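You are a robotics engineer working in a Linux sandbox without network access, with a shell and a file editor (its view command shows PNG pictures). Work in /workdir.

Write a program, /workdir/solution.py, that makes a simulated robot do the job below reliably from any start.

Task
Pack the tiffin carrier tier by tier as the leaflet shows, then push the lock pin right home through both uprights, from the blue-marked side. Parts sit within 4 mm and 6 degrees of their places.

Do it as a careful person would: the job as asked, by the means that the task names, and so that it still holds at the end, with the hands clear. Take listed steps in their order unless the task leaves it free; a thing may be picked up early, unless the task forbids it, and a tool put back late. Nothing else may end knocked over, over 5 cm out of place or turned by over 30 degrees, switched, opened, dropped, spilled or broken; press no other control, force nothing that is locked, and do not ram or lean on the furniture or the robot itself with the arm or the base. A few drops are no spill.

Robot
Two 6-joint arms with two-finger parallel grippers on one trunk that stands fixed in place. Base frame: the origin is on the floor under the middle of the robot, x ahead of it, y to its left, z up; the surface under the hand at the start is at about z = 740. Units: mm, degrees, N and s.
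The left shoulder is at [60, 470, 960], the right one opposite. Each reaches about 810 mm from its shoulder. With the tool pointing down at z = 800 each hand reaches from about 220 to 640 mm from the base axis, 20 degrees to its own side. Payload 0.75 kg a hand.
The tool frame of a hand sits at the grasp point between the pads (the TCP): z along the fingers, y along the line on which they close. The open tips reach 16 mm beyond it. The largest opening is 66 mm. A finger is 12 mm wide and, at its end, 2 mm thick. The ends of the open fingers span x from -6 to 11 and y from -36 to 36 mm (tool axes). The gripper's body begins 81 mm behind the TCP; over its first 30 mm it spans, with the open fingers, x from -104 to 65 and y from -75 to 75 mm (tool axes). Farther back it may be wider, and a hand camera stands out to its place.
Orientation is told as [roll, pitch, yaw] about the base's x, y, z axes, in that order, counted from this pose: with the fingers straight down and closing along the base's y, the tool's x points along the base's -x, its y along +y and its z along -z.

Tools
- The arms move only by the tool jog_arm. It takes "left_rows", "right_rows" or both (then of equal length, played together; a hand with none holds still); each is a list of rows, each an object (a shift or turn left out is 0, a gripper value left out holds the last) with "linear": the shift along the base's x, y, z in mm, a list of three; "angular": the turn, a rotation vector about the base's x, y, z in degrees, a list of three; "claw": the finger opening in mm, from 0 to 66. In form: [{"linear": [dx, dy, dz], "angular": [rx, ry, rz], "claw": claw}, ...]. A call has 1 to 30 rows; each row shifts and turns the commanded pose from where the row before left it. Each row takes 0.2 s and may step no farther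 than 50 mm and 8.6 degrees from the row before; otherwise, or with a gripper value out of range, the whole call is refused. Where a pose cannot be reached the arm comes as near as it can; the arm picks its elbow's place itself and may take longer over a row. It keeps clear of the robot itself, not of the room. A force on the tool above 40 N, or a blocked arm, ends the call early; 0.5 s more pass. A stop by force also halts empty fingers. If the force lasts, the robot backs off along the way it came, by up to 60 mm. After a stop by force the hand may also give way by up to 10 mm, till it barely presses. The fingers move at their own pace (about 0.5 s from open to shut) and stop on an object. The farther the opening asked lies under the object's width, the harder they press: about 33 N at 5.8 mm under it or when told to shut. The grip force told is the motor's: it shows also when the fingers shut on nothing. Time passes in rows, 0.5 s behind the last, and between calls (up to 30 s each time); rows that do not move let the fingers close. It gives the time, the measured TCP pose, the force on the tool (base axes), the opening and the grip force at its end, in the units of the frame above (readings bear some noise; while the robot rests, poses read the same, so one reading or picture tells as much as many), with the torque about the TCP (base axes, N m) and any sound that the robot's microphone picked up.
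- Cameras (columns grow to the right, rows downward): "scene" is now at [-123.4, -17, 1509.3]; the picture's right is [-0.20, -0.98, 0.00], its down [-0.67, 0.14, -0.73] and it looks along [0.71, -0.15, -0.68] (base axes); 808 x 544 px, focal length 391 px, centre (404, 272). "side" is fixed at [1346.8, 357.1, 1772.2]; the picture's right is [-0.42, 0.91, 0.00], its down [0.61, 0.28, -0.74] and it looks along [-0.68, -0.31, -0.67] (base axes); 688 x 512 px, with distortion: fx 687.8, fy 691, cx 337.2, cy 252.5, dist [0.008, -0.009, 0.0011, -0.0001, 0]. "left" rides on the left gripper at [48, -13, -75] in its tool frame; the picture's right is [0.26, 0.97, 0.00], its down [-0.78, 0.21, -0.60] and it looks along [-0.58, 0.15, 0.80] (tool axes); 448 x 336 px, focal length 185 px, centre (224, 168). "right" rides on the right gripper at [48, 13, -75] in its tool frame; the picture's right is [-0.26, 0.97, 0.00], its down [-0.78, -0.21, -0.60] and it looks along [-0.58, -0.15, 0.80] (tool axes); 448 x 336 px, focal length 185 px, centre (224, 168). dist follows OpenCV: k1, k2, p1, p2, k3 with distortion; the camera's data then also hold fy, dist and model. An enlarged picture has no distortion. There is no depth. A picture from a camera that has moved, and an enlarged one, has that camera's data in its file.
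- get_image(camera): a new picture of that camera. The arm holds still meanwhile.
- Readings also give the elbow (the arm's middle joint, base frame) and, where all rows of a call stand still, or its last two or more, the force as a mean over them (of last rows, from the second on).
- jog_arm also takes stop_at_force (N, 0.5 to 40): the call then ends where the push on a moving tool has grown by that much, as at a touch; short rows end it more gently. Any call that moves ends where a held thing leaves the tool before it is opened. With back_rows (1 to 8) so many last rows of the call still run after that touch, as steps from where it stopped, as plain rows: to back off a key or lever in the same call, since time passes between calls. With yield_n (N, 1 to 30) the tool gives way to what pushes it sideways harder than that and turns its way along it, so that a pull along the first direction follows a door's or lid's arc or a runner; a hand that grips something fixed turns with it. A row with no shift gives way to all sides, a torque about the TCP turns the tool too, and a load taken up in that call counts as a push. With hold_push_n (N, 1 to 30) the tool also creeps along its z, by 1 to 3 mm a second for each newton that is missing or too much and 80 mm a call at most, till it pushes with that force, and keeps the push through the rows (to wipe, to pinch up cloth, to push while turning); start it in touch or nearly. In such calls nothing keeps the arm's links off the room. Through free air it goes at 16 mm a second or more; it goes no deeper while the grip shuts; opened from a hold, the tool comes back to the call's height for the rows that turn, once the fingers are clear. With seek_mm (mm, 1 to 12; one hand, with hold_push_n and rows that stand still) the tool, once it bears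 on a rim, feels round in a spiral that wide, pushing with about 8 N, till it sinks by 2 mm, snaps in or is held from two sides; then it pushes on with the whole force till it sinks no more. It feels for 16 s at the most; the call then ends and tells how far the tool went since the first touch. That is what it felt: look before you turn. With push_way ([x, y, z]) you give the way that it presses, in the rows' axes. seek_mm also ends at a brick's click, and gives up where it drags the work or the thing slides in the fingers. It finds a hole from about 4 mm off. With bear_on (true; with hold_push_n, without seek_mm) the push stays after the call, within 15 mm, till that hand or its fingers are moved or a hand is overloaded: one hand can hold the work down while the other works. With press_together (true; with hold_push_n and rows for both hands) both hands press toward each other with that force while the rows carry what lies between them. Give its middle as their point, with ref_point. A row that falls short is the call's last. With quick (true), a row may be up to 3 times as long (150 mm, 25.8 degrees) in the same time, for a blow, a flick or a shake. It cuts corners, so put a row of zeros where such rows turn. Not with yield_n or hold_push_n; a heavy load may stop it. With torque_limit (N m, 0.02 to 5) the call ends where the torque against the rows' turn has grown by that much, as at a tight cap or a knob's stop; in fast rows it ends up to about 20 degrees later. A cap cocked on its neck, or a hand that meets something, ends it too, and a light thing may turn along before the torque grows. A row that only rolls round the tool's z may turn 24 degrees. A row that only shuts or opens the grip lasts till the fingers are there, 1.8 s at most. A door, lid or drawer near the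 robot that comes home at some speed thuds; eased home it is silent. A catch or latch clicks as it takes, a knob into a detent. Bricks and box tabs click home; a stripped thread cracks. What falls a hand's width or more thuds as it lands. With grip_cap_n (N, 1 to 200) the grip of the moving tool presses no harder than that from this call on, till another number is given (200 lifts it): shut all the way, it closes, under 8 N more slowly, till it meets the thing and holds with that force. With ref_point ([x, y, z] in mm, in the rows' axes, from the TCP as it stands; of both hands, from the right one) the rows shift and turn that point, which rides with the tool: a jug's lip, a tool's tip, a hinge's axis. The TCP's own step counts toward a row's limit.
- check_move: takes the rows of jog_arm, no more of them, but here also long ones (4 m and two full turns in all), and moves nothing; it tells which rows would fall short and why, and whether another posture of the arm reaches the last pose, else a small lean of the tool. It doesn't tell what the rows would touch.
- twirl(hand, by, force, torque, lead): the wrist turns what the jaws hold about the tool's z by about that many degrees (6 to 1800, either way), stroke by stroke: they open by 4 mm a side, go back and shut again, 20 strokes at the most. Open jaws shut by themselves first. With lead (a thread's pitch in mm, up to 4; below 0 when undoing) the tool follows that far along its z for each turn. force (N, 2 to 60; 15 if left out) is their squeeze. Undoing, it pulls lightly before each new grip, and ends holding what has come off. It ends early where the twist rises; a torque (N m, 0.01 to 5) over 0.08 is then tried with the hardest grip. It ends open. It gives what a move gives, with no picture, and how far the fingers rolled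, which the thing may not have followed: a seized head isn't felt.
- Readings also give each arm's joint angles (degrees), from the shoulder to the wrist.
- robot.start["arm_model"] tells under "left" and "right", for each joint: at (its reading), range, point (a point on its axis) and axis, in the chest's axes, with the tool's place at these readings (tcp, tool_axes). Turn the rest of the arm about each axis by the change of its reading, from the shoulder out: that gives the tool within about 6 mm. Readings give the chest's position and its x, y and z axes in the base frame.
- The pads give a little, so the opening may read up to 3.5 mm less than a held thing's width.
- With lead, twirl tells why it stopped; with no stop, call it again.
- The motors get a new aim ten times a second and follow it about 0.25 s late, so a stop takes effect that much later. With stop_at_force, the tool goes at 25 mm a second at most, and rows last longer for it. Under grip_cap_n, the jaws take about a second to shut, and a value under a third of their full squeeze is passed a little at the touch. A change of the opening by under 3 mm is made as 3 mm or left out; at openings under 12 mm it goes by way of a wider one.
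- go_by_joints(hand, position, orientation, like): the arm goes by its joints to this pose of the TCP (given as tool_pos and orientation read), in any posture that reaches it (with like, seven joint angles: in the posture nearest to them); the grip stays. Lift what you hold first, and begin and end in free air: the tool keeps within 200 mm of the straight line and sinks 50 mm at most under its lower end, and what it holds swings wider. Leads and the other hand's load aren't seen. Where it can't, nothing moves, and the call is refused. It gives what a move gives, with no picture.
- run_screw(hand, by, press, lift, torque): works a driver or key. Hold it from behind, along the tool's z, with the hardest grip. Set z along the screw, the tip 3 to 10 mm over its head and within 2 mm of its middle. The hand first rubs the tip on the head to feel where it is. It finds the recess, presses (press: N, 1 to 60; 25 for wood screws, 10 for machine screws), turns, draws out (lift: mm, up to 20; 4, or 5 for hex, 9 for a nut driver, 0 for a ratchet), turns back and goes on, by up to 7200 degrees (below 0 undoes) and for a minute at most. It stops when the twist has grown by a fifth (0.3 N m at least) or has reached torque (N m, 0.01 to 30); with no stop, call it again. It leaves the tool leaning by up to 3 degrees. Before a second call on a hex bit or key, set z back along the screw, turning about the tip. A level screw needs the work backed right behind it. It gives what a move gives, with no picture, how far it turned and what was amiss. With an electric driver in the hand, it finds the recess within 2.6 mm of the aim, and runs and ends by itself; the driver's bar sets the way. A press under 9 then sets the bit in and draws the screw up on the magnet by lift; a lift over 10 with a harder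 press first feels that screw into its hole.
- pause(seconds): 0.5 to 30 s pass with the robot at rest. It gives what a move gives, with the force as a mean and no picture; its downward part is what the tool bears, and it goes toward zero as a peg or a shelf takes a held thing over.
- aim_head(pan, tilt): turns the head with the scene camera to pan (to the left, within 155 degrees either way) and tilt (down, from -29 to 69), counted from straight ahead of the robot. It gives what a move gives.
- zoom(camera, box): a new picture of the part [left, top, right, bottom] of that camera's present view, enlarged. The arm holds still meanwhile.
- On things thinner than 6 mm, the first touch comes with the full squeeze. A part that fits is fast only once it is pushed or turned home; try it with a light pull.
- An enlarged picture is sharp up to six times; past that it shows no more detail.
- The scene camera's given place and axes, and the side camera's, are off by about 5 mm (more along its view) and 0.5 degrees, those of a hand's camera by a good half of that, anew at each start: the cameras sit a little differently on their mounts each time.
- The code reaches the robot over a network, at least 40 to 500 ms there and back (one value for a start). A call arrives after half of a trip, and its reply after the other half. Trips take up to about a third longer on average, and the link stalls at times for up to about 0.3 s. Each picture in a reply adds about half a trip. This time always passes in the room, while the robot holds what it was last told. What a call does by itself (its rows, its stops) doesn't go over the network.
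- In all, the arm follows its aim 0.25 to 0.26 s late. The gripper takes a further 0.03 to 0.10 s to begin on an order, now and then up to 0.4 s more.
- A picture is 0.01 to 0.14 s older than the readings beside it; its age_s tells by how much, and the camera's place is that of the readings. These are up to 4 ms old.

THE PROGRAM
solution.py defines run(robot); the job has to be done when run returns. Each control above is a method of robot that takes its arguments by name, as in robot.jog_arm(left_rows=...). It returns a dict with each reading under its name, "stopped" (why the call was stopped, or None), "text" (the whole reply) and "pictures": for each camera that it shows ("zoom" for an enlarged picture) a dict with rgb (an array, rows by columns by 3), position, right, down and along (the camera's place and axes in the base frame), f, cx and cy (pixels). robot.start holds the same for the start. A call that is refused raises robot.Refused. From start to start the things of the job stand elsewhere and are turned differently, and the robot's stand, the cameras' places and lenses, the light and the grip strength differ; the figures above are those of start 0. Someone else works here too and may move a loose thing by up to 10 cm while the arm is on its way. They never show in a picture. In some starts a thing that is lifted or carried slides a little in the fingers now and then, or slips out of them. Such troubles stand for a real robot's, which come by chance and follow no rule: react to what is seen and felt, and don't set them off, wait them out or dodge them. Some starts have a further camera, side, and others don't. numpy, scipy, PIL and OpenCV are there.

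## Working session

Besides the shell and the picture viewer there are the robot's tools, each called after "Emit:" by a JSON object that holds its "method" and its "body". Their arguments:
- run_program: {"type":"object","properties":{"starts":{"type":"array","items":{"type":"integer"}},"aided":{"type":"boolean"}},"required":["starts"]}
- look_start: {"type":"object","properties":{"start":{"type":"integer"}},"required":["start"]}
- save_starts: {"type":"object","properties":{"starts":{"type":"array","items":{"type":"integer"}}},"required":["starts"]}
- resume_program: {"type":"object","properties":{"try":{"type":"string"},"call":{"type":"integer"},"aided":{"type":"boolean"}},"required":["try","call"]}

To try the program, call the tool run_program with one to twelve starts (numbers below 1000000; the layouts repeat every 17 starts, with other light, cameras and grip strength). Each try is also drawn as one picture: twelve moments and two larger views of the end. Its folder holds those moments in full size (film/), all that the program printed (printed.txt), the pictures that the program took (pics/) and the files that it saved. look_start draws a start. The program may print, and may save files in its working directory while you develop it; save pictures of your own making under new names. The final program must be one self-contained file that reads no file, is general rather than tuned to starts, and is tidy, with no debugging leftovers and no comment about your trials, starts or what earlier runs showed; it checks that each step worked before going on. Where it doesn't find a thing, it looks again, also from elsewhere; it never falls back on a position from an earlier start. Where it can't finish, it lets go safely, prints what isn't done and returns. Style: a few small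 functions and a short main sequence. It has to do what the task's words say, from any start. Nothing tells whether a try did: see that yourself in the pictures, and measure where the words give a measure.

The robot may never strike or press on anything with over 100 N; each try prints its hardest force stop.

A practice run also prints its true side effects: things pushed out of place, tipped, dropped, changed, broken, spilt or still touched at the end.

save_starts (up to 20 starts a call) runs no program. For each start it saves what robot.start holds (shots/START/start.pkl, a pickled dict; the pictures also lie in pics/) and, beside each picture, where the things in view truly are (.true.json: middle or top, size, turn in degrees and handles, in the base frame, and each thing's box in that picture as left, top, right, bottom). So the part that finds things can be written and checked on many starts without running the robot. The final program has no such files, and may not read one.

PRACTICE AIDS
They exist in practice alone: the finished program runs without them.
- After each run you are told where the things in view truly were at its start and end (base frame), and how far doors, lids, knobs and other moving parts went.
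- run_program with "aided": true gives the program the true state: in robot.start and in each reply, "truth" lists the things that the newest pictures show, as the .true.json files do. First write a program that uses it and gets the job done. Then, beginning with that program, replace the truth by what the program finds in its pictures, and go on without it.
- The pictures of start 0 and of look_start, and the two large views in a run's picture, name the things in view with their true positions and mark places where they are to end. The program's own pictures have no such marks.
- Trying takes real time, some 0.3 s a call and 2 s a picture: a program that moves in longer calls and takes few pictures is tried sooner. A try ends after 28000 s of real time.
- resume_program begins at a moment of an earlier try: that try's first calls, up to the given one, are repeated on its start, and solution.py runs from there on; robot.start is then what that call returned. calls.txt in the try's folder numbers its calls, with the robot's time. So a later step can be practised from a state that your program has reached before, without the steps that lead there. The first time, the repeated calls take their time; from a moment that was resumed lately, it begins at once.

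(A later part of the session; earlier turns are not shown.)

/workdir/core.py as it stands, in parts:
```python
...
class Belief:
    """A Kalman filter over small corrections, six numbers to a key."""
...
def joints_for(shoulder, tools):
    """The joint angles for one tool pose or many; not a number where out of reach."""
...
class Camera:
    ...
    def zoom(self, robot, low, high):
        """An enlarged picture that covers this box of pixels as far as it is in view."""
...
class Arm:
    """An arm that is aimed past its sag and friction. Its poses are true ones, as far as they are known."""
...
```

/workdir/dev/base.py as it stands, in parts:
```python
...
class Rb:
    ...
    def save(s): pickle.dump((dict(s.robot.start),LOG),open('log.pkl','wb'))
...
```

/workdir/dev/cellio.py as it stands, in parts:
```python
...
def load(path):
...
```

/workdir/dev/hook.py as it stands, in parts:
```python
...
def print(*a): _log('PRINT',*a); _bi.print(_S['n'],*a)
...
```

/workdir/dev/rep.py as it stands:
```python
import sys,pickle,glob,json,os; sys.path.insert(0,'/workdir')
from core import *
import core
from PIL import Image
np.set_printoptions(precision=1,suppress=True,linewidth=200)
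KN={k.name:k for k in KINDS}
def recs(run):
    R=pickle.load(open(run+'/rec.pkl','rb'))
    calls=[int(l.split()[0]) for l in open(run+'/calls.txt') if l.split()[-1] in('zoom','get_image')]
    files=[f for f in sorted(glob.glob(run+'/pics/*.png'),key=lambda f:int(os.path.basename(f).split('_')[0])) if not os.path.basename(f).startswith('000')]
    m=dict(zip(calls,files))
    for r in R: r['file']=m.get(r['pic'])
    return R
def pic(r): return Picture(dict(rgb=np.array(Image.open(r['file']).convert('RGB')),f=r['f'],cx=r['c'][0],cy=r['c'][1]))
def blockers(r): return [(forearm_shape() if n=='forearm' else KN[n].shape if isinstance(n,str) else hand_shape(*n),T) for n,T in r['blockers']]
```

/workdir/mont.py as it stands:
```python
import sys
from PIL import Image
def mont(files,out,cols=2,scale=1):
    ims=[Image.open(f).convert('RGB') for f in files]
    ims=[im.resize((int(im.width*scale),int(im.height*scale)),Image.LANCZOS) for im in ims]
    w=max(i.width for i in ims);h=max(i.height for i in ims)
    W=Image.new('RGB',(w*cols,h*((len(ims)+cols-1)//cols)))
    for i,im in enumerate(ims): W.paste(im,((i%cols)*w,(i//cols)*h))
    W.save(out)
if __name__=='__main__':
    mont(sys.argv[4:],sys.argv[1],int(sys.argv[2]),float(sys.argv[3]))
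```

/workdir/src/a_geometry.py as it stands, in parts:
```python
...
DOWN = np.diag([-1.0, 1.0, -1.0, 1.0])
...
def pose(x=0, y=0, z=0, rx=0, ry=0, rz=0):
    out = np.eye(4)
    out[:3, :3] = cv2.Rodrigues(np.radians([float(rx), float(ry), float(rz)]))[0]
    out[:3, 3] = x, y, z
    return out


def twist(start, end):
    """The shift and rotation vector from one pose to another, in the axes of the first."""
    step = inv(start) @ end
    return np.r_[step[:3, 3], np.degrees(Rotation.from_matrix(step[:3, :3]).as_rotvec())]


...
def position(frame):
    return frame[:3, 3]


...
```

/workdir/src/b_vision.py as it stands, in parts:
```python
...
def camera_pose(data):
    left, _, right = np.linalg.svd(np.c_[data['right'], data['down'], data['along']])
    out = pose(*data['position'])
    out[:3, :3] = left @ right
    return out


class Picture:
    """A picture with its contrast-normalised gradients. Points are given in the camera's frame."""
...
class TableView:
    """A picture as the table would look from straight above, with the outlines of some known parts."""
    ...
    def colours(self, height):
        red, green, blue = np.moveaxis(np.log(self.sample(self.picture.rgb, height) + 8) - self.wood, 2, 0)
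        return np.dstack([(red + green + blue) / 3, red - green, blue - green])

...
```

View /tmp/a.png

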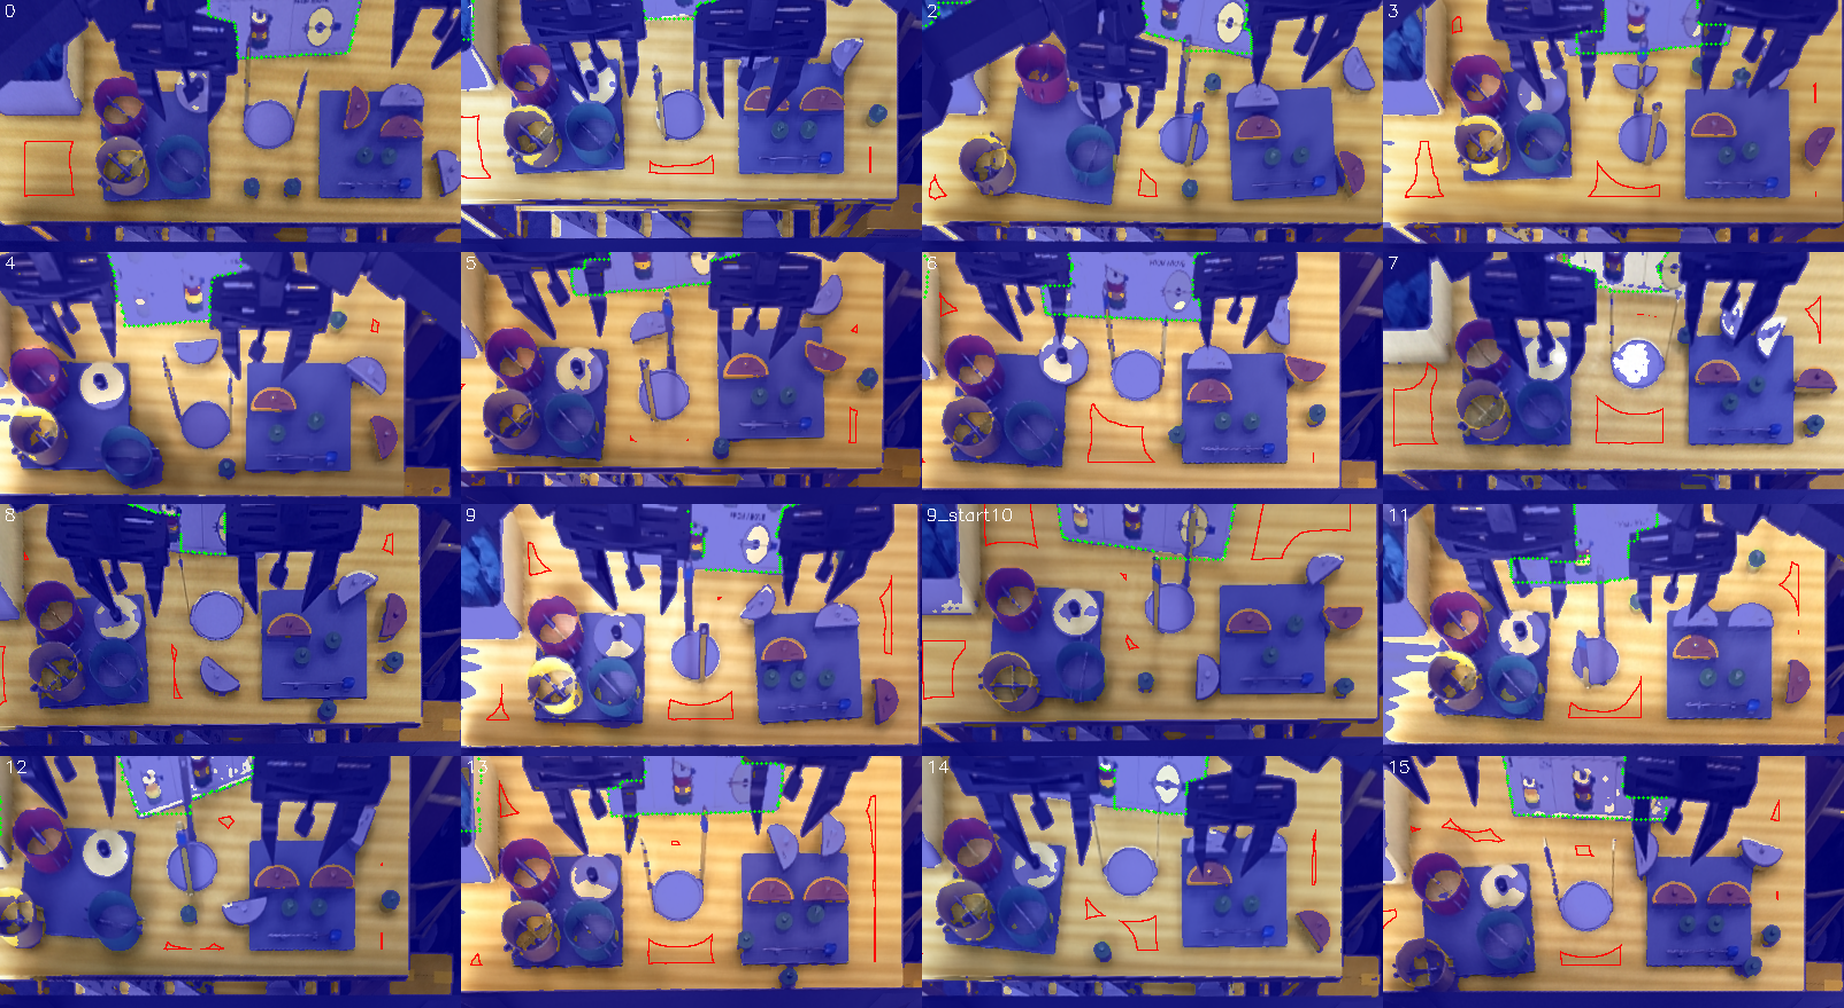

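```bash
cd /workdir; cat > /tmp/t.py <<'E'
import sys; sys.path.insert(0,'/workdir/dev')
from rep import *
from mont import mont
out=[]
for run in ['017_start2','019_start3','019_start4','019_start5','017_start7','019_start9','019_start10','019_start11']:
    f=sorted(glob.glob('/workdir/runs/'+run+'/pics/*_scene.png'))[:3][-1]
    im=Image.open(f).convert('RGB').crop((60,110,330,330)).resize((540,440),Image.BICUBIC); o='/tmp/r%d.png'%len(out); im.save(o); out.append(o)
mont(out,'/tmp/a.png',4,.85)
E
python3 /tmp/t.py; grep -h "tee\|basket" -r runs/019_start10/*.txt shots/10 start0 2>/dev/null | cut -c1-300 | head -5
```

```text
(no output)
```

View /tmp/a.png

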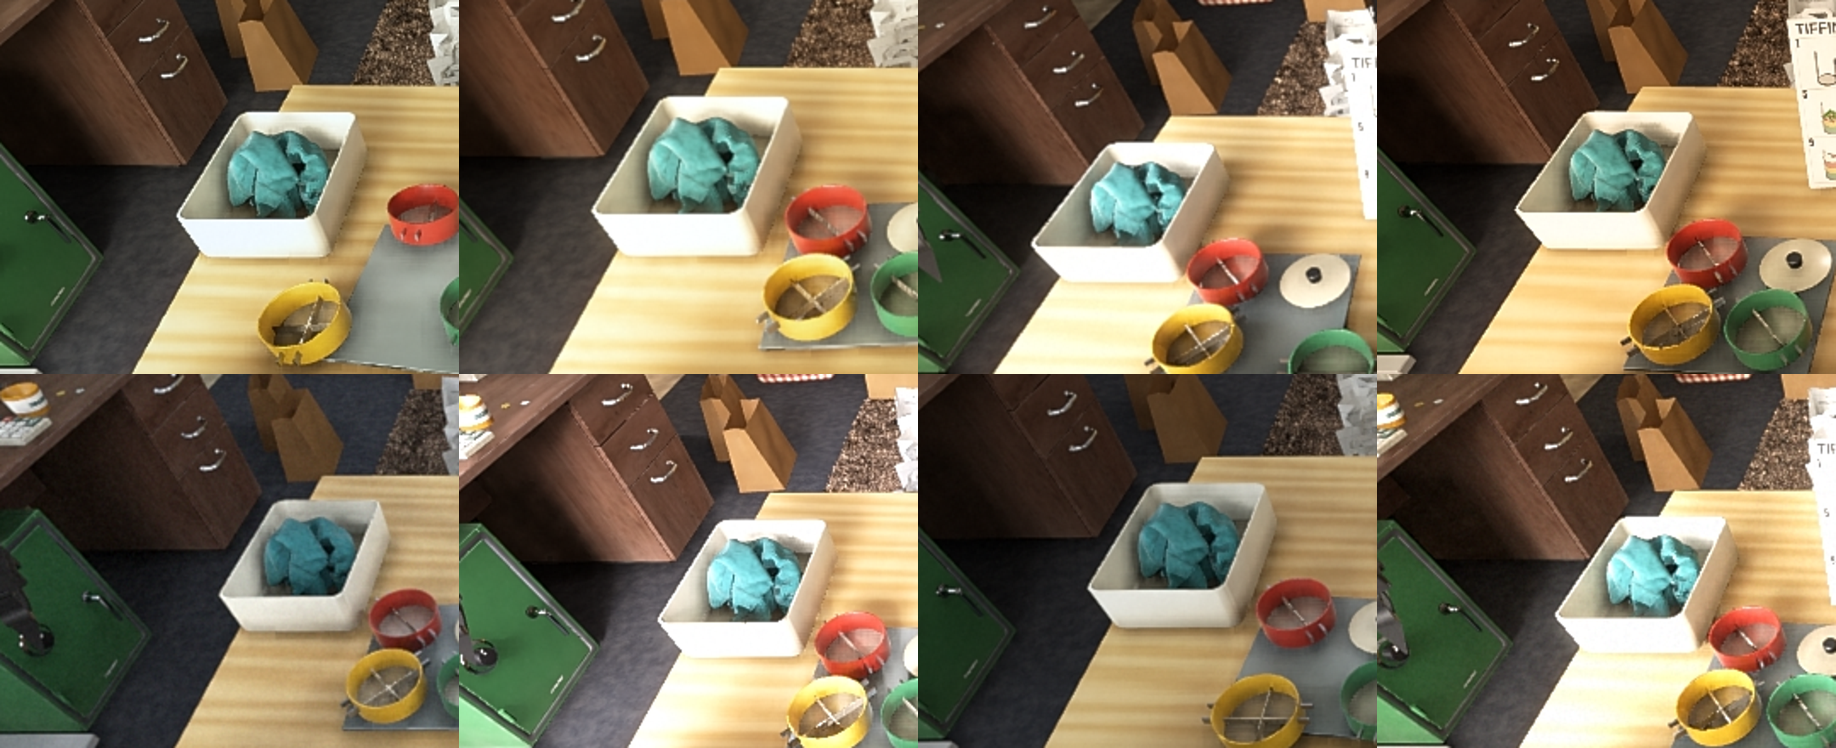

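```bash
cd /workdir; cat > /tmp/t.py <<'E'
import sys; sys.path.insert(0,'/workdir/dev')
from rep import *
from mont import mont
out=[]
def ray(d,u,v):
    C=camera_pose(d); return position(C), C[:3,:3]@np.array([(u-d['cx'])/d['f'],(v-d['cy'])/d['f'],1])
def at(d,u,v,z):
    o,r=ray(d,u,v); return o+r*(z-o[2])/r[2]
# montage pixel coordinates of: rim near-left, rim near-right, rim far-right, foot near-left, foot near-right
M={'017_start2':(0,0,[(178,214),(318,219),(362,115),(200,255),(328,256)]),'019_start3':(459,0,[(593,209),(748,212),(792,97),(616,253),(756,255)]),'019_start10':(918,374,[(1088,592),(1227,597),(1265,485),(1112,625),(1238,626)])}
for run,(ox,oy,P) in M.items():
    f=sorted(glob.glob('/workdir/runs/'+run+'/pics/*_scene.png'))[:3][-1]
    d=json.load(open(f[:-4]+'.json')); d['rgb']=np.array(Image.open(f).convert('RGB'))
    P=[((u-ox)/1.7+60,(v-oy)/1.7+110) for u,v in P]
    print(run,'foot',at(d,*P[3],740),at(d,*P[4],740))
    for h in(80,100,120): print('  ',h,[at(d,*p,740+h)[:2] for p in P[:3]])
for run in sorted(glob.glob('/workdir/runs/01[6-9]*')):
    f=sorted(glob.glob(run+'/pics/*_scene.png'))[:3][-1]
    d=json.load(open(f[:-4]+'.json')); d['rgb']=np.array(Image.open(f).convert('RGB'))
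    v=TableView(Picture(d),camera_pose(d),[]); c=v.colours(70)
    m=(c[...,1]<-0.55)&(c[...,2]>0.25)&(v.GRID[...,1]>380)
    m=cv2.morphologyEx(m.astype(np.uint8),cv2.MORPH_OPEN,np.ones((5,5)))>0
    G=v.GRID[m]; print(run[14:],m.sum(),np.median(c[m],0).round(2),G.mean(0),G.min(0),G.max(0))
E
python3 /tmp/t.py
```

```text
017_start2 foot [554.8 648.2 740. ] [552.3 431.7 740. ]
   80 [array([571.2, 651.2]), array([559.7, 423.6]), array([837.4, 419. ])]
   100 [array([550.7, 632. ]), array([539.4, 411.1]), array([809. , 406.7])]
   120 [array([530.1, 612.8]), array([519.2, 398.6]), array([780.5, 394.4])]
019_start3 foot [553.8 661.4 740. ] [549.3 443.3 740. ]
   80 [array([568.9, 661.6]), array([562.3, 431.9]), array([846.3, 436.7])]
   100 [array([548.4, 642.1]), array([542. , 419.1]), array([817.6, 423.8])]
   120 [array([527.9, 622.6]), array([521.6, 406.4]), array([788.9, 411. ])]
019_start10 foot [566.  671.5 740. ] [563.4 454.  740. ]
   80 [array([565.2, 669.9]), array([553.5, 441.7]), array([859. , 458.6])]
   100 [array([544.8, 650.1]), array([533.5, 428.7]), array([829.9, 445.1])]
   120 [array([524.4, 630.4]), array([513.4, 415.7]), array([800.9, 431.6])]
016_start0 3157 [-0.3 -0.8  0.4] [680.  486.2] [571. 399.] [787. 576.]
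016_start1 2704 [-0.2 -0.7  0.4] [754.6 611.2] [649. 525.] [862. 690.]
017_start2 2794 [-0.2 -0.7  0.4] [691.2 533.1] [592. 444.] [790. 621.]
017_start3 2385 [-0.1 -0.6  0.4] [691.2 540.5] [598. 456.] [787. 627.]
017_start4 1331 [-0.1 -0.7  0.4] [622.5 647. ] [544. 597.] [718. 690.]
017_start5 2224 [-0.1 -0.7  0.4] [713.9 632.1] [622. 561.] [817. 690.]
017_start6 2041 [-0.4 -0.7  0.4] [655.1 639.1] [553. 579.] [766. 690.]
017_start7 3104 [-0.6 -0.8  0.4] [690.1 526.5] [583. 441.] [796. 615.]
017_start8 2519 [-0.5 -0.8  0.4] [677.7 629.9] [571. 561.] [790. 690.]
017_start9 2326 [-0.  -0.7  0.4] [636.  538.7] [541. 456.] [727. 621.]
018_start2 2850 [-0.2 -0.7  0.4] [689.6 531.2] [592. 444.] [787. 621.]
018_start7 3119 [-0.6 -0.8  0.4] [689.7 526.3] [583. 441.] [796. 615.]
019_start10 3329 [-0.4 -0.8  0.4] [698.7 556. ] [586. 468.] [811. 651.]
019_start11 1956 [-0.  -0.7  0.4] [641.9 581.1] [556. 501.] [730. 660.]
019_start3 2283 [-0.1 -0.6  0.4] [691.2 541.7] [601. 453.] [784. 627.]
019_start4 1297 [-0.1 -0.7  0.4] [623.9 647.3] [544. 594.] [718. 690.]
019_start5 2213 [-0.1 -0.7  0.4] [713.7 632.1] [619. 561.] [817. 690.]
019_start6 2038 [-0.4 -0.7  0.4] [655.2 639.2] [553. 579.] [766. 690.]
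019_start8 2523 [-0.5 -0.8  0.4] [676.7 629.2] [571. 561.] [793. 690.]
019_start9 2368 [-0.  -0.7  0.4] [636.3 539.2] [541. 456.] [724. 624.]
```

```bash
cd /workdir; for a in "3 107 120" "3 453 467" "11 461 474"; do set -- $a; echo "== $1"; awk -v a=$2 -v b=$3 '$1>=a && $1<=b' runs/019_start$1/log.txt | grep "move\|LINE\|PRINT\|seated" | cut -c1-150 | head -14; done
```

```text
== 3
107  188  move left 1 to [288.5 -53.5 787.6] miss [-1.2  1.9 -1. ] [ 0.2  0.6 -0. ] q [-67.  51.  62.   2.  60.  17.] F [-1.3, 4.2, 1.9]
108  189  move left 1 to [288.4 -55.2 787.8] miss [-1.3  0.3 -0.8] [ 0.2  0.  -0.2] q [-67.  51.  62.   2.  59.  17.] F [-2.4, 7.7, 0.5]
111  192  move left 1 to [288.9 -56.2 787.6] miss [-0.  -1.1 -1.1] [-0.1 -0.2  0.4] q [-67.  51.  62.   2.  59.  18.] F [4.8, -11.1, -5.2]
112  193  move left 1 to [289.  -54.9 788.1] miss [ 0.1  0.2 -0.6] [ 0.   0.1 -0.2] q [-67.  51.  62.   2.  59.  17.] F [6.1, -15.1, -6.1]
115  195  move left 1 to [288.6 -53.7 788.2] miss [ 0.1  1.1 -0.3] [ 0.1  0.3 -0.2] q [-67.  51.  62.   2.  59.  17.] F [2.7, -7.8, -6.6]
116  196  move left 1 to [289.7 -55.5 789. ] miss [ 1.1 -0.7  0.4] [-0.1 -0.4 -0.2] q [-67.  51.  62.   2.  59.  18.] F [6.9, -15.3, -6.9]
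117  197  move left 1 to [289.2 -55.6 790.6] miss [ 0.6 -0.8  2.1] [-0.2 -0.1  0.3] q [-67.  51.  62.   2.  59.  18.] F [-4.4, 10.6, 0.6]
118  198  move left 1 to [288.1 -56.9 791. ] miss [-0.4 -2.2  2.5] [ 0.1 -0.4 -0.1] q [-67.  51.  62.   2.  59.  18.] F [1.5, -0.9, 1.2]
120  198 PRINT Looking again: the green tier cannot be lined up
== 3
455  757  move left 1 to [291.1 -37.2 838.8] miss [ 0.5 -0.9  3.7] [ 0.1  0.3 -0.1] q [ -66.   44.   65.    1.   65. -145.] F [-4.5, 5.6, -0.1]
456  758  move left 1 to [291.2 -36.5 835.4] miss [ 0.7 -0.2  0.3] [ 0.4  0.  -0.1] q [ -66.   44.   65.    2.   64. -146.] F [-1.4, 3.7, 0.2]
457  759  move left 1 to [290.3 -36.2 835.5] miss [-0.3  0.2  0.4] [ 0.1 -0.1 -0. ] q [ -66.   44.   65.    1.   65. -145.] F [-5.0, 9.4, -0.5]
460  761  move left 1 to [291.1 -36.8 836. ] miss [ 0.5 -0.5  0.7] [-0.2  0.3 -0.1] q [ -65.   44.   65.    1.   65. -145.] F [-4.2, 7.7, 0.1]
463  764  move left 1 to [291.5 -36.6 835.8] miss [ 0.9 -0.4  0.5] [-0.   0.3 -0.2] q [ -65.   44.   65.    1.   64. -145.] F [-2.7, 6.5, -0.1]
464  764  move left 1 to [291.5 -36.7 835.7] miss [ 0.9 -0.5  0.3] [-0.   0.2 -0.2] q [ -65.   44.   65.    1.   65. -145.] F [-1.7, 3.5, -0.1]
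465  766  move left 1 to [290.5 -35.7 834.9] miss [-0.2  0.5 -0.5] [ 0.2 -0.4  0.4] q [ -66.   44.   65.    2.   65. -145.] F [7.4, -14.3, -3.5]
467  766 PRINT Looking again: the yellow tier cannot be lined up
== 11
463  626  move left 1 to [268.3 -10.7 839. ] miss [ 0.9 -0.3 -3.1] [0.1 0.2 0. ] q [-61.  38.  76. -16.  64.  82.] F [3.6, -5.9, -2.0]
464  626  move left 1 to [266.8  -7.6 845.7] miss [-0.6  2.7  3.6] [-0.2 -0.  -0.5] q [-61.  37.  77. -16.  64.  82.] F [6.1, -12.4, -2.4]
465  627  move left 1 to [266.8  -9.6 844.7] miss [-0.6  0.8  2.6] [ 0.  -0.1  0.3] q [-61.  37.  76. -16.  64.  82.] F [-5.5, 10.0, -0.3]
466  628  move left 1 to [268.  -11.1 842.4] miss [ 0.6 -0.7  0.3] [-0.3  0.1 -0.1] q [-61.  38.  76. -16.  64.  82.] F [-5.1, 10.2, 1.9]
469  629  move left 1 to [266.7  -9.8 842.4] miss [-0.5  0.7  0.5] [-0.1 -0.2  0.2] q [-62.  38.  76. -14.  64.  81.] F [-5.6, 11.6, 0.8]
472  631  move left 1 to [267.4 -10.  841.4] miss [ 0.4  0.6 -0.5] [ 0.3  0.  -0.1] q [-62.  38.  75. -13.  65.  80.] F [-5.9, 11.1, -0.3]
474  631 PRINT Looking again: the chutney pot cannot be lined up
```

```bash
cd /workdir; for a in "3 96 120" "11 456 474"; do set -- $a; echo "== $1"; awk -v a=$2 -v b=$3 '$1>=a && $1<=b' runs/019_start$1/log.txt | grep -v "move\|tight\|/frame" | cut -c1-170 | head -34; done
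```

```text
== 3
 97  179    left/green tier True sc 0.86 n 87 d [-0.1  0.3  0.1  0.5  0.1  0.1] err [-2.7  0.1 -0.8] h-0.3 l0.6/1
 98  179    scene/green tier True sc 0.80 n 45 d [ 0.1  0.7 -0.4 -0.  -0.2  0.1] err [-2.3  0.1 -0.6] h-0.2 l0.6/1
 98  179 seated green tier True [ 1.3  1.7  0.4  0.5 -0.1  0.1] TRUE [([351.0, -52.0, 829.0], -90.0, 0, [740.0, 919.0]), ([352.0, -53.0, 769.0], -90.0, 1, [744.0, 794.0])
 98  179 seated green tier False [ 1.3  1.7  0.4  0.5 -0.1  0.1] TRUE [([351.0, -52.0, 829.0], -90.0, 0, [740.0, 919.0]), ([352.0, -53.0, 769.0], -90.0, 1, [744.0, 794.0]
 98  179 LINE_UP green tier 4 1.0
103  184    left/green tier True sc 0.87 n 87 d [-0.2 -0.4 -0.4 -0.4  0.   0.1] err [-2.1  0.3 -0.3] h-0.4 l0.3/0
104  184    scene/green tier True sc 0.81 n 48 d [-0.2 -0.9  1.2  0.  -0.1 -0. ] err [-2.3  0.4 -0.3] h-0.4 l0.3/0
109  189    left/green tier True sc 0.88 n 88 d [ 0.2  0.1 -0.3 -0.   0.1 -0.2] err [-2.3  0.2  0.4] h-0.7 l0.1/0
110  189    scene/green tier True sc 0.80 n 47 d [-0.1 -0.9  0.8  0.  -0.1 -0. ] err [-2.8  0.2  0.3] h0.3 l0.2/0
113  193    left/green tier True sc 0.82 n 88 d [ 0.2 -0.  -0.  -0.   0.  -0.1] err [-2.2  0.1  0.7] h-0.6 l0.1/0
114  193    scene/green tier True sc 0.82 n 47 d [-0.2 -0.6  1.   0.  -0.1  0.1] err [-2.3  0.2  0.7] h-0.5 l0.1/0
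119  198    left/green tier True sc 0.89 n 88 d [-0.   0.  -0.1 -0.  -0.1  0.1] err [-3.   0.2  0.4] h0.0 l0.6/0
120  198    scene/green tier True sc 0.79 n 46 d [-0.2 -0.1 -0.   0.1 -0.1  0.1] err [-3.2  0.4  0.4] h0.1 l0.6/0
120  198 PRINT Looking again: the green tier cannot be lined up
120  198 REGROUP
== 11
456  619    scene/yellow tier True sc 0.84 n 142 d [ 0.   0.3  0.4  0.2  0.  -0.1] err [ 0.  -2.8  0. ] h-0.2 l0.2/0
456  619    scene/chutney pot True sc 0.80 n 87 d [ 0.1 -0.8 -0.3  0.4  0.  -0. ] err [-0.2 -2.5  1.6] h-14.5 l0.4/1
458  622    left/yellow tier True sc 0.87 n 102 d [ 0.8 -0.2 -0.1 -0.  -0.  -0.4] err [ 0.3 -2.1  0. ] h-0.5 l0.2/0
458  622    left/chutney pot True sc 0.91 n 90 d [-0.4  0.3 -0.1 -0.6  0.9  0. ] err [ 0.3 -2.4  0.4] h-14.2 l0.8/0
459  622    scene/yellow tier True sc 0.88 n 91 d [ 0.3  0.5  0.9  0.1 -0.  -0. ] err [ 0.3 -2.5  0. ] h-0.5 l0.2/0
459  622    scene/chutney pot True sc 0.85 n 52 d [-0.6  0.4 -0.8  0.2 -0.1  0. ] err [ 0.4 -2.6  0.7] h-14.2 l0.6/0
459  622 seated chutney pot True [ 0.7 -2.9  0.5 -0.5  0.4  0.3] TRUE [([298.0, 7.0, 829.0], -106.0, 0, [740.0, 919.0]), ([266.0, -5.0, 810.0], -137.0, 0, [793.0, 827.0])
459  622 seated chutney pot False [ 0.7 -2.9  0.5 -0.5  0.4  0.3] TRUE [([298.0, 7.0, 829.0], -106.0, 0, [740.0, 919.0]), ([266.0, -5.0, 810.0], -137.0, 0, [793.0, 827.0]
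459  622 LINE_UP chutney pot 4 1.0
461  624    left/yellow tier True sc 0.87 n 107 d [ 0.2  0.2  0.2 -0.  -0.  -0. ] err [ 0.3 -2.4  0. ] h-0.6 l0.2/0
461  624    left/chutney pot True sc 0.90 n 93 d [-0.  -0.1 -0.  -0.3  0.2  0. ] err [-0.  -2.2  0.2] h-14.5 l0.6/1
462  624    scene/yellow tier True sc 0.87 n 96 d [ 0.2  0.7  1.4  0.1  0.  -0.1] err [ 0.4 -2.5  0. ] h-0.5 l0.2/0
462  624    scene/chutney pot True sc 0.82 n 55 d [-1.7  1.  -3.1  0.3 -0.2 -0. ] err [ 0.1 -2.2  0.4] h-14.5 l0.5/1
467  628    left/yellow tier True sc 0.90 n 109 d [ 0.3  0.1  0.2 -0.1 -0.2 -0. ] err [ 0.4 -2.5  0. ] h-0.5 l0.2/0
467  628    left/chutney pot True sc 0.86 n 95 d [ 1.4  0.3 -0.4  0.2 -1.5 -0. ] err [ 0.4 -1.7  0.9] h-14.4 l1.5/4
468  628    scene/yellow tier True sc 0.84 n 102 d [ 0.2  0.8  1.6  0.1 -0.  -0.2] err [ 0.4 -2.5  0. ] h-0.5 l0.2/0
468  628    scene/chutney pot True sc 0.81 n 58 d [-2.3  1.9 -5.1  0.6 -0.5 -0. ] err [ 0.4 -2.   0.8] h-14.4 l2.0/4
470  629    left/yellow tier True sc 0.85 n 110 d [-0.1  0.1  0.2 -0.   0.2 -0. ] err [ 0.4 -2.5  0. ] h-0.5 l0.2/0
470  629    left/chutney pot True sc 0.87 n 93 d [ 0.7  0.1 -0.4 -0.  -0.8 -0. ] err [ 0.3 -2.1  0.7] h-14.7 l1.0/3
471  629    scene/yellow tier True sc 0.90 n 86 d [ 0.3  0.6  1.1  0.1 -0.  -0.1] err [ 0.4 -2.5  0. ] h-0.5 l0.2/0
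471  629    scene/chutney pot True sc 0.79 n 56 d [ 0.6 -0.3  1.1  0.2 -0.1 -0. ] err [ 0.3 -2.   0.6] h-14.7 l1.1/3
473  631    left/yellow tier True sc 0.88 n 109 d [ 0.1  0.3  0.2  0.  -0.  -0. ] err [ 0.3 -2.4  0. ] h-0.6 l0.2/0
473  631    left/chutney pot True sc 0.88 n 91 d [ 0.6  0.1 -0.4 -0.1 -0.6 -0. ] err [-0.  -1.8  0.6] h-14.5 l0.9/2
474  631    scene/yellow tier True sc 0.90 n 85 d [ 0.3  0.4  0.7  0.1  0.  -0.1] err [ 0.4 -2.4  0.1] h-0.5 l0.2/0
474  631    scene/chutney pot True sc 0.78 n 54 d [-0.3  0.3 -0.7  0.2 -0.1  0. ] err [ 0.  -1.9  0.6] h-14.5 l0.8/2
474  631 PRINT Looking again: the chutney pot cannot be lined up
474  631 REGROUP
```

```bash
cd /workdir; cat > dev/servo.py <<'E'
import sys; sys.path.insert(0,'/workdir/dev')
from rep import *
np.set_printoptions(precision=2,suppress=True,linewidth=200)
class A: pass
def sag(hand,j):
    a=A(); a.shoulder=np.zeros(3); return Arm.sag(a,j)
def data(run,hand):
    return [s for s in pickle.load(open(run+'/servo.pkl','rb')) if s['hand']==hand]
if __name__=='__main__':
  for run in sorted(glob.glob('/workdir/runs/019_*'))[:8]:
    for hand in('left','right'):
        D=[s for s in data(run,hand) if s['free'] and len(s['path'])>3]
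        if len(D)<20: continue
        F,B,S,G=[],[],[],[]
        for i in range(6):
            X=[];Y=[]
            for s in D:
                d=s['path'][-1][i]-s['path'][-3][i]
                if abs(d)>0.15 and abs(s['path'][-1][i]-s['j0'][i])>0.5: X.append((np.sign(d),1,sag(hand,s['j1'])[i])); Y.append(s['aim'][i]-s['j1'][i])
            X,Y=np.array(X),np.array(Y)
            if len(Y)<8: F.append(np.nan);B.append(0);S.append(0);G.append(0);continue
            c=np.linalg.solve(X.T@X+np.diag([0,0,.02]),X.T@Y+np.array([0,0,-.02])); F.append(c[0]);B.append(c[1]);G.append(-c[2]);S.append(np.std(Y-X@c))
        print(run[-7:],hand[0],'F',np.array(F),'B',np.array(B),'G',np.array(G)[1:5],'sd',np.array(S))
E
python3 dev/servo.py
```

```text
start10 l F [ 0.3   0.72  0.29 -0.01  0.07  0.16] B [ 0.17  0.92 -1.02 -0.2   0.25  0.34] G [ 1.77 -0.77  0.7   2.71] sd [0.27 0.32 0.33 0.3  0.31 0.47]
start10 r F [0.38 0.59 0.4  0.19 0.33 0.32] B [-0.06  0.13 -0.73  0.05  0.05 -0.08] G [ 1.38 -1.11  2.3   3.29] sd [0.16 0.35 0.5  0.18 0.36 0.27]
start11 l F [0.36 0.52 0.52 0.17 0.14 0.32] B [ 0.04 -0.23  0.26 -0.01  0.14 -0.05] G [0.74 2.02 3.52 0.66] sd [0.17 0.2  0.37 0.15 0.28 0.22]
start11 r F [0.23 0.39 0.76 0.14 0.28 0.21] B [ 0.11 -0.27 -0.87  0.44  0.67 -0.17] G [ 0.45  1.47  3.94 -0.6 ] sd [0.24 0.33 0.43 0.34 0.46 0.38]
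_start3 l F [0.39 0.5  0.25 0.46 0.18 0.45] B [ 0.1   0.33  1.22 -0.17  0.16  0.13] G [ 1.32  3.44  0.33 -0.8 ] sd [0.23 0.25 0.39 0.31 0.3  0.37]
_start3 r F [0.41 0.44 0.5  0.33 0.14 0.39] B [-0.09 -0.03 -0.01  0.16 -0.07  0.06] G [0.88 0.73 0.5  1.49] sd [0.17 0.21 0.4  0.36 0.31 0.38]
_start4 r F [0.61 0.62 0.31  nan 0.09 0.15] B [-0.28  0.57  0.62  0.    0.03 -0.38] G [1.57 2.35 0.   0.66] sd [0.24 0.3  0.51 0.   0.22 0.39]
_start5 l F [0.38 0.24 0.27 0.09 0.24 0.26] B [ 0.14  0.3   0.13 -0.68  0.37  0.66] G [1.05 2.07 0.04 0.66] sd [0.22 0.25 0.53 0.36 0.36 0.52]
_start5 r F [0.52 0.71 0.54 0.08 0.16 0.41] B [-0.19  0.31 -0.09  0.47  0.23 -0.3 ] G [1.37 0.87 0.59 2.39] sd [0.22 0.31 0.37 0.24 0.41 0.28]
_start6 l F [0.1  0.6  0.19  nan 0.16 0.53] B [-0.12  0.15 -0.2   0.   -0.17  0.1 ] G [1.11 0.27 0.   4.12] sd [0.29 0.24 0.3  0.   0.3  0.25]
_start6 r F [0.14 0.33 0.35 0.21 0.08 0.32] B [-0.07  0.18 -0.76  0.18  0.28 -0.24] G [ 0.93 -0.06  1.53  2.96] sd [0.19 0.33 0.33 0.19 0.32 0.28]
_start8 l F [ 0.19  0.44  0.46  0.27 -0.16  0.23] B [-0.03  0.21 -0.44 -0.02  0.   -0.2 ] G [1.03 0.91 1.64 3.66] sd [0.2  0.29 0.41 0.21 0.38 0.29]
_start8 r F [0.49 0.31 0.3  0.09 0.02 0.32] B [-0.54  0.2   0.22  0.38  0.28 -0.56] G [1.08 1.67 1.75 5.4 ] sd [0.3  0.43 0.54 0.16 0.61 0.43]Traceback (most recent call last):
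  File "/workdir/dev/servo.py", line 22, in <module>
    c=np.linalg.solve(X.T@X+np.diag([0,0,.02]),X.T@Y+np.array([0,0,-.02])); F.append(c[0]);B.append(c[1]);G.append(-c[2]);S.append(np.std(Y-X@c))
    r = gufunc(a, b, signature=signature)
    raise LinAlgError("Singular matrix")
numpy.linalg.LinAlgError: Singular matrix
```

```bash
cd /workdir; cat > /tmp/t.py <<'E'
import sys; sys.path.insert(0,'/workdir/dev')
from servo import *
D=data('/workdir/runs/019_start3','left')
prev=None
for s in D:
    if 84<=s['n']<=120 or 440<=s['n']<=466:
        r=s['aim']-s['j1']+sag(0,s['j1'])
        print(s['n'],len(s['path']),int(s['free']),'want',(s['path'][-1]-s['j0'])[[0,1,2,4]],'daim',(s['aim']-prev['aim'])[[0,1,2,4]],'dj',(s['j1']-s['j0'])[[0,1,2,4]],'r',r[[0,1,2,4]])
    prev=s
E
python3 /tmp/t.py
```

```text
84 35 1 want [-24.28  -7.49 -17.58  14.59] daim [-24.77  -7.43 -15.92  13.62] dj [-24.41  -7.51 -16.12  13.56] r [-0.2  -0.99 -0.58  0.45]
88 1 1 want [-0.29  1.37 -3.42  2.79] daim [-0.49  2.84 -3.96  2.73] dj [-0.47  0.81 -2.59  2.18] r [-0.07  0.95 -1.72  0.95]
89 3 1 want [ 0.21  0.07  3.89 -3.63] daim [ 0.8  -0.15  5.12 -4.17] dj [ 0.17  0.62  2.96 -3.04] r [ 0.56  0.19  0.44 -0.18]
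92 19 1 want [  0.38   6.76  16.8  -23.72] daim [  0.25   7.08  16.53 -23.59] dj [  0.27   6.91  16.55 -23.73] r [0.66 0.26 0.33 0.07]
93 1 1 want [ 0.14 -0.22  0.4  -0.13] daim [ 0.09 -1.56  0.29 -0.13] dj [ 0.16 -0.06  0.55 -0.45] r [ 0.59 -1.25  0.06  0.39]
96 6 0 want [-0.05  1.01  0.99 -2.11] daim [-0.2   2.62  0.7  -1.99] dj [ 0.17  1.01  0.39 -1.51] r [ 0.37  0.22  0.74 -0.34]
99 1 1 want [ 0.09 -0.55  0.2   0.69] daim [ 0.17 -1.86 -0.59  1.63] dj [ 0.23 -0.19  0.17  1.  ] r [ 0.45 -1.55  0.16  0.24]
100 1 1 want [-0.14 -0.37  0.04 -0.31] daim [-0.74 -0.22  0.02 -0.49] dj [-0.01 -0.06  0.01  0.08] r [-0.28 -1.71  0.17 -0.33]
101 1 1 want [-0.13 -0.31  0.03 -0.4 ] daim [-0.08 -0.19  0.02 -0.24] dj [-0.17 -0.37 -0.09 -0.55] r [-0.2  -1.53  0.28 -0.02]
102 1 1 want [0.03 0.06 0.12 0.15] daim [0.02 0.03 0.07 0.39] dj [-0.02 -0.02 -0.03  0.23] r [-0.16 -1.48  0.38  0.14]
105 1 1 want [ 0.1  -0.01  0.39 -0.19] daim [ 0.61 -0.01  0.22 -0.45] dj [ 0.17 -0.12  0.21 -0.1 ] r [ 0.42 -1.41  0.5  -0.21]
106 1 1 want [-0.06  0.1   0.18 -0.09] daim [-0.7   1.46  0.11 -0.05] dj [-0.06 -0.05  0.08 -0.25] r [-0.22  0.11  0.52 -0.02]
107 1 1 want [0.   0.15 0.1  0.15] daim [0.   0.09 0.06 0.39] dj [-0.04  0.21  0.13  0.71] r [-0.17 -0.01  0.44 -0.34]
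108 1 1 want [ 0.05 -0.05 -0.03 -0.56] daim [ 0.03 -0.03 -0.02 -0.64] dj [ 0.01 -0.07  0.16 -0.63] r [-0.15  0.03  0.26 -0.35]
111 1 1 want [ 0.18 -0.24  0.35 -0.13] daim [ 0.68 -1.53  0.18 -0.09] dj [ 0.11 -0.07  0.26 -0.43] r [ 0.57 -1.54  0.43 -0.07]
112 1 1 want [ 0.08 -0.17  0.09  0.3 ] daim [ 0.05 -0.1   0.05  0.48] dj [ 0.09 -0.1   0.07  0.3 ] r [ 0.52 -1.54  0.41  0.1 ]
115 1 1 want [ 0.11 -0.12  0.18 -0.  ] daim [-0.02 -0.07  0.08  0.02] dj [ 0.16 -0.09  0.17  0.29] r [ 0.48 -1.54  0.41 -0.19]
116 1 1 want [-0.05 -0.03  0.02 -0.29] daim [-0.03 -0.02  0.01 -0.48] dj [ 0.05 -0.1   0.12 -0.72] r [ 0.4  -1.46  0.3   0.06]
117 1 1 want [-0.1   0.07 -0.1   0.42] daim [-0.72  1.44 -0.96  0.55] dj [-0.12 -0.02 -0.32  0.56] r [-0.2   0.01 -0.33  0.05]
118 1 1 want [ 0.02  0.09  0.22 -0.14] daim [ 0.01  0.06  1.04 -0.39] dj [-0.04  0.01 -0.07 -0.12] r [-0.14  0.06  0.78 -0.22]
440 14 1 want [ -0.06   4.68  12.71 -17.19] daim [ -0.07   4.24  13.67 -17.84] dj [ -0.     4.74  12.31 -16.92] r [-0.34  0.65  0.01  0.05]
441 1 1 want [-0.08 -0.    0.41 -0.42] daim [-0.06  0.02  0.24 -0.31] dj [-0.02  0.07  0.85 -1.  ] r [-0.38  0.6  -0.6   0.75]
444 1 1 want [-0.07  0.03 -0.64  0.47] daim [-0.05 -0.25 -0.8   0.34] dj [ 0.01  0.37 -1.1   1.06] r [-0.43  0.29 -0.86  0.23]
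445 1 1 want [-0.08 -0.33  0.46 -0.59] daim [-0.05 -1.6   1.17 -0.66] dj [-0.13 -0.18  0.46 -0.83] r [-0.35 -1.12 -0.15  0.4 ]
448 7 0 want [ 0.13  1.2   0.94 -2.21] daim [ 0.73  2.32  1.52 -2.58] dj [ 0.1   0.88  0.87 -2.2 ] r [ 0.32  0.65 -0.08  0.29]
451 1 1 want [ 0.18  0.09 -0.6   0.72] daim [ 0.12 -0.56 -0.91  0.72] dj [ 0.09  0.36 -0.85  0.77] r [ 0.38  0.07 -0.8   0.56]
452 1 1 want [ 0.08 -0.26  0.24 -0.04] daim [ 0.05 -1.56  1.04 -0.03] dj [ 0.02 -0.33  0.37 -0.01] r [ 0.4  -1.15 -0.13  0.55]
455 1 1 want [ 0.04  0.67 -1.07  0.39] daim [-0.01  1.46 -0.94 -0.07] dj [ 0.1   0.38 -1.24  0.53] r [ 0.32  0.51 -0.81  0.42]
456 1 1 want [-0.07  0.29  0.16 -0.14] daim [-0.7   0.18  0.99 -0.38] dj [-0.14  0.16  0.36 -0.49] r [-0.24  0.52 -0.18  0.52]
457 1 1 want [ 0.07  0.13 -0.2   0.35] daim [ 0.7   0.08 -1.02  0.51] dj [ 0.    0.01 -0.07  0.3 ] r [ 0.45  0.59 -1.13  0.73]
460 1 1 want [-0.02  0.44 -0.76  0.37] daim [ 0.04  0.06 -0.05  0.01] dj [ 0.13  0.43 -0.86  0.35] r [ 0.28  0.55 -0.98  0.74]
463 1 1 want [-0.13  0.31 -0.53  0.32] daim [-0.75 -0.05  0.13 -0.07] dj [ 0.01  0.3  -0.59  0.21] r [-0.46  0.56 -0.97  0.84]
464 1 1 want [-0.14  0.01  0.05  0.12] daim [-0.08  0.01  0.03  0.07] dj [-0.03  0.09 -0.15  0.15] r [-0.52  0.48 -0.79  0.77]
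465 1 1 want [-0.11 -0.08  0.2  -0.03] daim [-0.07 -1.45  1.02 -0.02] dj [-0.28 -0.03  0.17  0.11] r [-0.31 -0.94  0.06  0.63]
```

```bash
cd /workdir; cp core.py solution.py; cat >> solution.py <<'E'

def run(robot):
    import pickle
    b=Belief(); arm=Arm('left',robot,b); out=[]
    def rec(tag,r):
        out.append((tag,{k:v for k,v in r.items() if k.startswith('left') or k=='t'},{k:{a:b for a,b in v.items() if a!='rgb'} for k,v in r['pictures'].items()}))
    rec('start',robot.start)
    rng=np.random.default_rng(0)
    for i in range(14):
        d=rng.normal(size=3)*(12 if i<7 else 2)
        rec('jog',robot.jog_arm(left_rows=[{'linear':d.tolist(),'angular':[0,0,8 if i<7 else 0]}]))
        rec('zoom',robot.zoom(camera='left',box=[0,0,100,75]))
        rec('pause',robot.pause(seconds=0.5))
        if i%3==0: rec('pause',robot.pause(seconds=2)); rec('zoom',robot.zoom(camera='left',box=[0,0,100,75]))
    pickle.dump(out,open('out.pkl','wb'))
E
```

```text
(no output)
```

Emit:
{"method": "run_program", "body": {"starts": [3], "aided": true}}

```text
start 3: the program ran to its end; ended at 53 s after 52 calls; force stops 0; side effects: none; picture: runs/020_start3/film.png
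truly, at the start (base frame, mm): tiffin frame middle [490.0, -77.0, 829.0], turned 11.0 degrees; green tier middle [452.0, 177.0, 773.0], turned 47.0 degrees; rice box middle [634.0, -54.0, 757.0], turned 85.0 degrees; rice box middle [655.0, -413.0, 762.0], turned -174.0 degrees; yellow tier middle [446.0, 323.0, 773.0], turned -43.0 degrees; chutney pot middle [631.0, -324.0, 762.0], turned -22.0 degrees; chutney pot middle [427.0, -284.0, 766.0], turned -90.0 degrees; chutney pot middle [440.0, -344.0, 766.0], turned -2.0 degrees; chutney pot middle [665.0, -219.0, 757.0], turned 62.0 degrees; red tier middle [592.0, 329.0, 773.0], turned 47.0 degrees; curry box middle [504.0, -251.0, 766.0], turned -90.0 degrees; curry box middle [464.0, -516.0, 757.0], turned -28.0 degrees; tiffin lid middle [598.0, 182.0, 762.0], turned -88.0 degrees; lock pin middle [363.0, -322.0, 761.0], turned 91.0 degrees; tier board middle [522.0, 253.0, 744.0], turned -88.0 degrees; pot board middle [475.0, -320.0, 750.0], turned -90.0 degrees
truly, at the end (base frame, mm): tiffin frame middle [490.0, -77.0, 829.0], turned 11.0 degrees; green tier middle [452.0, 177.0, 773.0], turned 47.0 degrees; rice box middle [634.0, -54.0, 757.0], turned 85.0 degrees; rice box middle [655.0, -413.0, 762.0], turned -174.0 degrees; yellow tier middle [446.0, 323.0, 773.0], turned -43.0 degrees; chutney pot middle [631.0, -324.0, 762.0], turned -22.0 degrees; chutney pot middle [427.0, -284.0, 766.0], turned -90.0 degrees; chutney pot middle [440.0, -344.0, 766.0], turned -2.0 degrees; chutney pot middle [665.0, -219.0, 757.0], turned 62.0 degrees; red tier middle [592.0, 329.0, 773.0], turned 47.0 degrees; curry box middle [504.0, -251.0, 766.0], turned -90.0 degrees; curry box middle [464.0, -516.0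, 757.0], turned -28.0 degrees; tiffin lid middle [598.0, 182.0, 762.0], turned -88.0 degrees; lock pin middle [363.0, -322.0, 761.0], turned 91.0 degrees; tier board middle [522.0, 253.0, 744.0], turned -88.0 degrees; pot board middle [475.0, -320.0, 750.0], turned -90.0 degrees
```

```bash
cd /workdir; cat > /tmp/t.py <<'E'
import sys; sys.path.insert(0,'/workdir/dev')
from rep import *
np.set_printoptions(precision=2,suppress=True,linewidth=200)
O=pickle.load(open('/workdir/runs/020_start3/out.pkl','rb'))
def tool(r):
    T=pose(*r['left_tool_pos']); T[:3,:3]=Rotation.from_euler('xyz',r['left_orientation'],degrees=True).as_matrix(); return T@DOWN
print(O[0][1], O[2][1], O[2][2])
M=inv(tool(O[0][1]))@camera_pose(O[0][2]['left']); last=None; sh=np.array([60,470,960])
for tag,r,p in O[1:]:
    if tag=='zoom':
        T=camera_pose(p['zoom'])@inv(M); print('   zoom-last',twist(last,T))
    else:
        T=tool(r); q=np.array(r['left_joint angles'])[[0,1,3,4,5,6]]
        print(tag,r['t'],twist(last,T) if tag=='pause' else '',joints_for(sh,T)-q*[-1,1,1,1,1,-1] if tag=='jog' else ''); last=T
E
python3 /tmp/t.py | head -50 | cut -c1-900
```

```text
{'t': 0.0, 'left_tool_pos': [345.0, 79.1, 1032.1], 'left_orientation': [1.0, 0.7, -0.2], 'left_force': [-0.8, -0.7, 1.0], 'left_wrist_torque': [-0.05, 0.0, 0.05], 'left_grip_width': 66.0, 'left_grasp_force': 0.1, 'left_joint angles': [53.9, 27.2, 0.0, 56.7, 0.0, 97.5, 53.6], 'left_elbow': [171.9, 316.9, 1200.0]} {} {'zoom': {'position': array([ 299.3,   58.5, 1118.7]), 'right': array([-0.38,  0.93,  0.02]), 'down': array([0.75, 0.29, 0.59]), 'along': array([ 0.54,  0.24, -0.8 ]), 'f': 827.8, 'cx': 1003.5, 'cy': 752.6, 'age_s': 0.029}}
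jog 0.9  [-0.07 -0.1   0.17  0.24 -0.17 -0.04]
   zoom-last [-0.49  0.29 -0.51  0.02  0.01 -0.17]
pause 2.6 [-0.08 -0.11 -0.3   0.    0.   -0.2 ] 
pause 5.4 [-0.07 -0.21 -0.11  0.    0.    0.  ] 
   zoom-last [-0.54  0.25 -0.33  0.06 -0.03  0.01]
jog 6.8  [-0.04  0.02 -0.05  0.24  0.06 -0.11]
   zoom-last [-0.48  0.26 -0.14  0.11 -0.09 -0.08]
pause 8.4 [ 0.05 -0.19 -0.2   0.1  -0.    0.  ] 
jog 9.4  [-0.03  0.04  0.03  0.38 -0.09  0.  ]
   zoom-last [-0.66  0.84  0.25  0.01 -0.04 -0.12]
pause 11.1 [-0.3   0.18  1.5  -0.1   0.   -0.1 ] 
jog 12.1  [ 0.01  0.    0.07 -0.17 -0.06  0.  ]
   zoom-last [-0.59  0.8   0.22  0.01 -0.17 -0.4 ]
pause 13.8 [-0.1   0.17 -0.1   0.   -0.09 -0.4 ] 
pause 16.5 [ 0.25  0.16  0.   -0.1   0.   -0.  ] 
   zoom-last [-0.44  0.71  0.29  0.08 -0.1   0.01]
jog 17.9  [ 0.    0.1  -0.1   0.08  0.12 -0.1 ]
   zoom-last [-0.76  1.43  0.99  0.01 -0.06 -0.15]
pause 19.6 [-0.05  0.83  0.83 -0.    0.   -0.1 ] 
jog 20.6  [ 0.02  0.07 -0.11  0.4   0.16 -0.08]
   zoom-last [-0.88  1.06  0.3   0.09 -0.07 -0.05]
pause 22.3 [ 0.14  0.15  0.    0.1  -0.    0.  ] 
jog 23.2  [ 0.    0.01  0.1   0.68 -0.02 -0.01]
   zoom-last [-1.51  1.13  0.45 -0.04 -0.07 -0.16]
pause 24.9 [-0.76  0.29  0.42 -0.1   0.01 -0.2 ] 
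pause 27.7 [-0.31  0.1  -0.19 -0.    0.    0.  ] 
   zoom-last [-0.91  0.98  0.14  0.08 -0.08 -0.03]
jog 29.1  [-0.02 -0.04  0.04  0.69  0.02 -0.13]
   zoom-last [-1.15  0.79  0.06  0.05 -0.03 -0.03]
pause 30.7 [-0.18 -0.23 -0.4   0.1   0.    0.  ] 
jog 31.7  [-0.02 -0.01  0.07  0.67 -0.07 -0.02]
   zoom-last [-1.38  0.77 -0.04  0.01 -0.06 -0.05]
pause 33.4 [-0.45 -0.29 -0.3  -0.    0.   -0.  ] 
jog 34.4  [-0.03  0.04  0.02  0.67  0.03 -0.04]
   zoom-last [-0.94  0.9  -0.    0.09 -0.03 -0.07]
pause 36.0 [ 0.02 -0.13 -0.2   0.1   0.   -0.  ] 
pause 38.8 [-0.06 -0.07 -0.3  -0.    0.   -0.1 ] 
   zoom-last [-0.56  0.92 -0.15  0.09 -0.    0.02]
jog 40.2  [-0.02 -0.02  0.02  0.66  0.07 -0.02]
   zoom-last [-0.99  0.65  0.37  0.05 -0.09 -0.23]
pause 41.9 [-0.    0.   -0.1  -0.    0.01 -0.2 ] 
jog 42.9  [-0.02 -0.   -0.05  0.65  0.12 -0.03]
   zoom-last [-0.95  0.61  0.4   0.1  -0.07 -0.05]
pause 44.5 [-0.06 -0.08 -0.1   0.1   0.    0.  ] 
jog 45.5  [-0.05 -0.03 -0.04  0.7   0.07 -0.05]
   zoom-last [-1.17  1.22  0.31 -0.01 -0.03 -0.04]
pause 47.2 [ 0.11 -0.2   0.09  0.    0.   -0.  ] 
pause 50.0 [ 0.07 -0.05 -0.4   0.1   0.1   0.  ] 
   zoom-last [-1.08  0.84 -0.15 -0.02 -0.09 -0.05]
```

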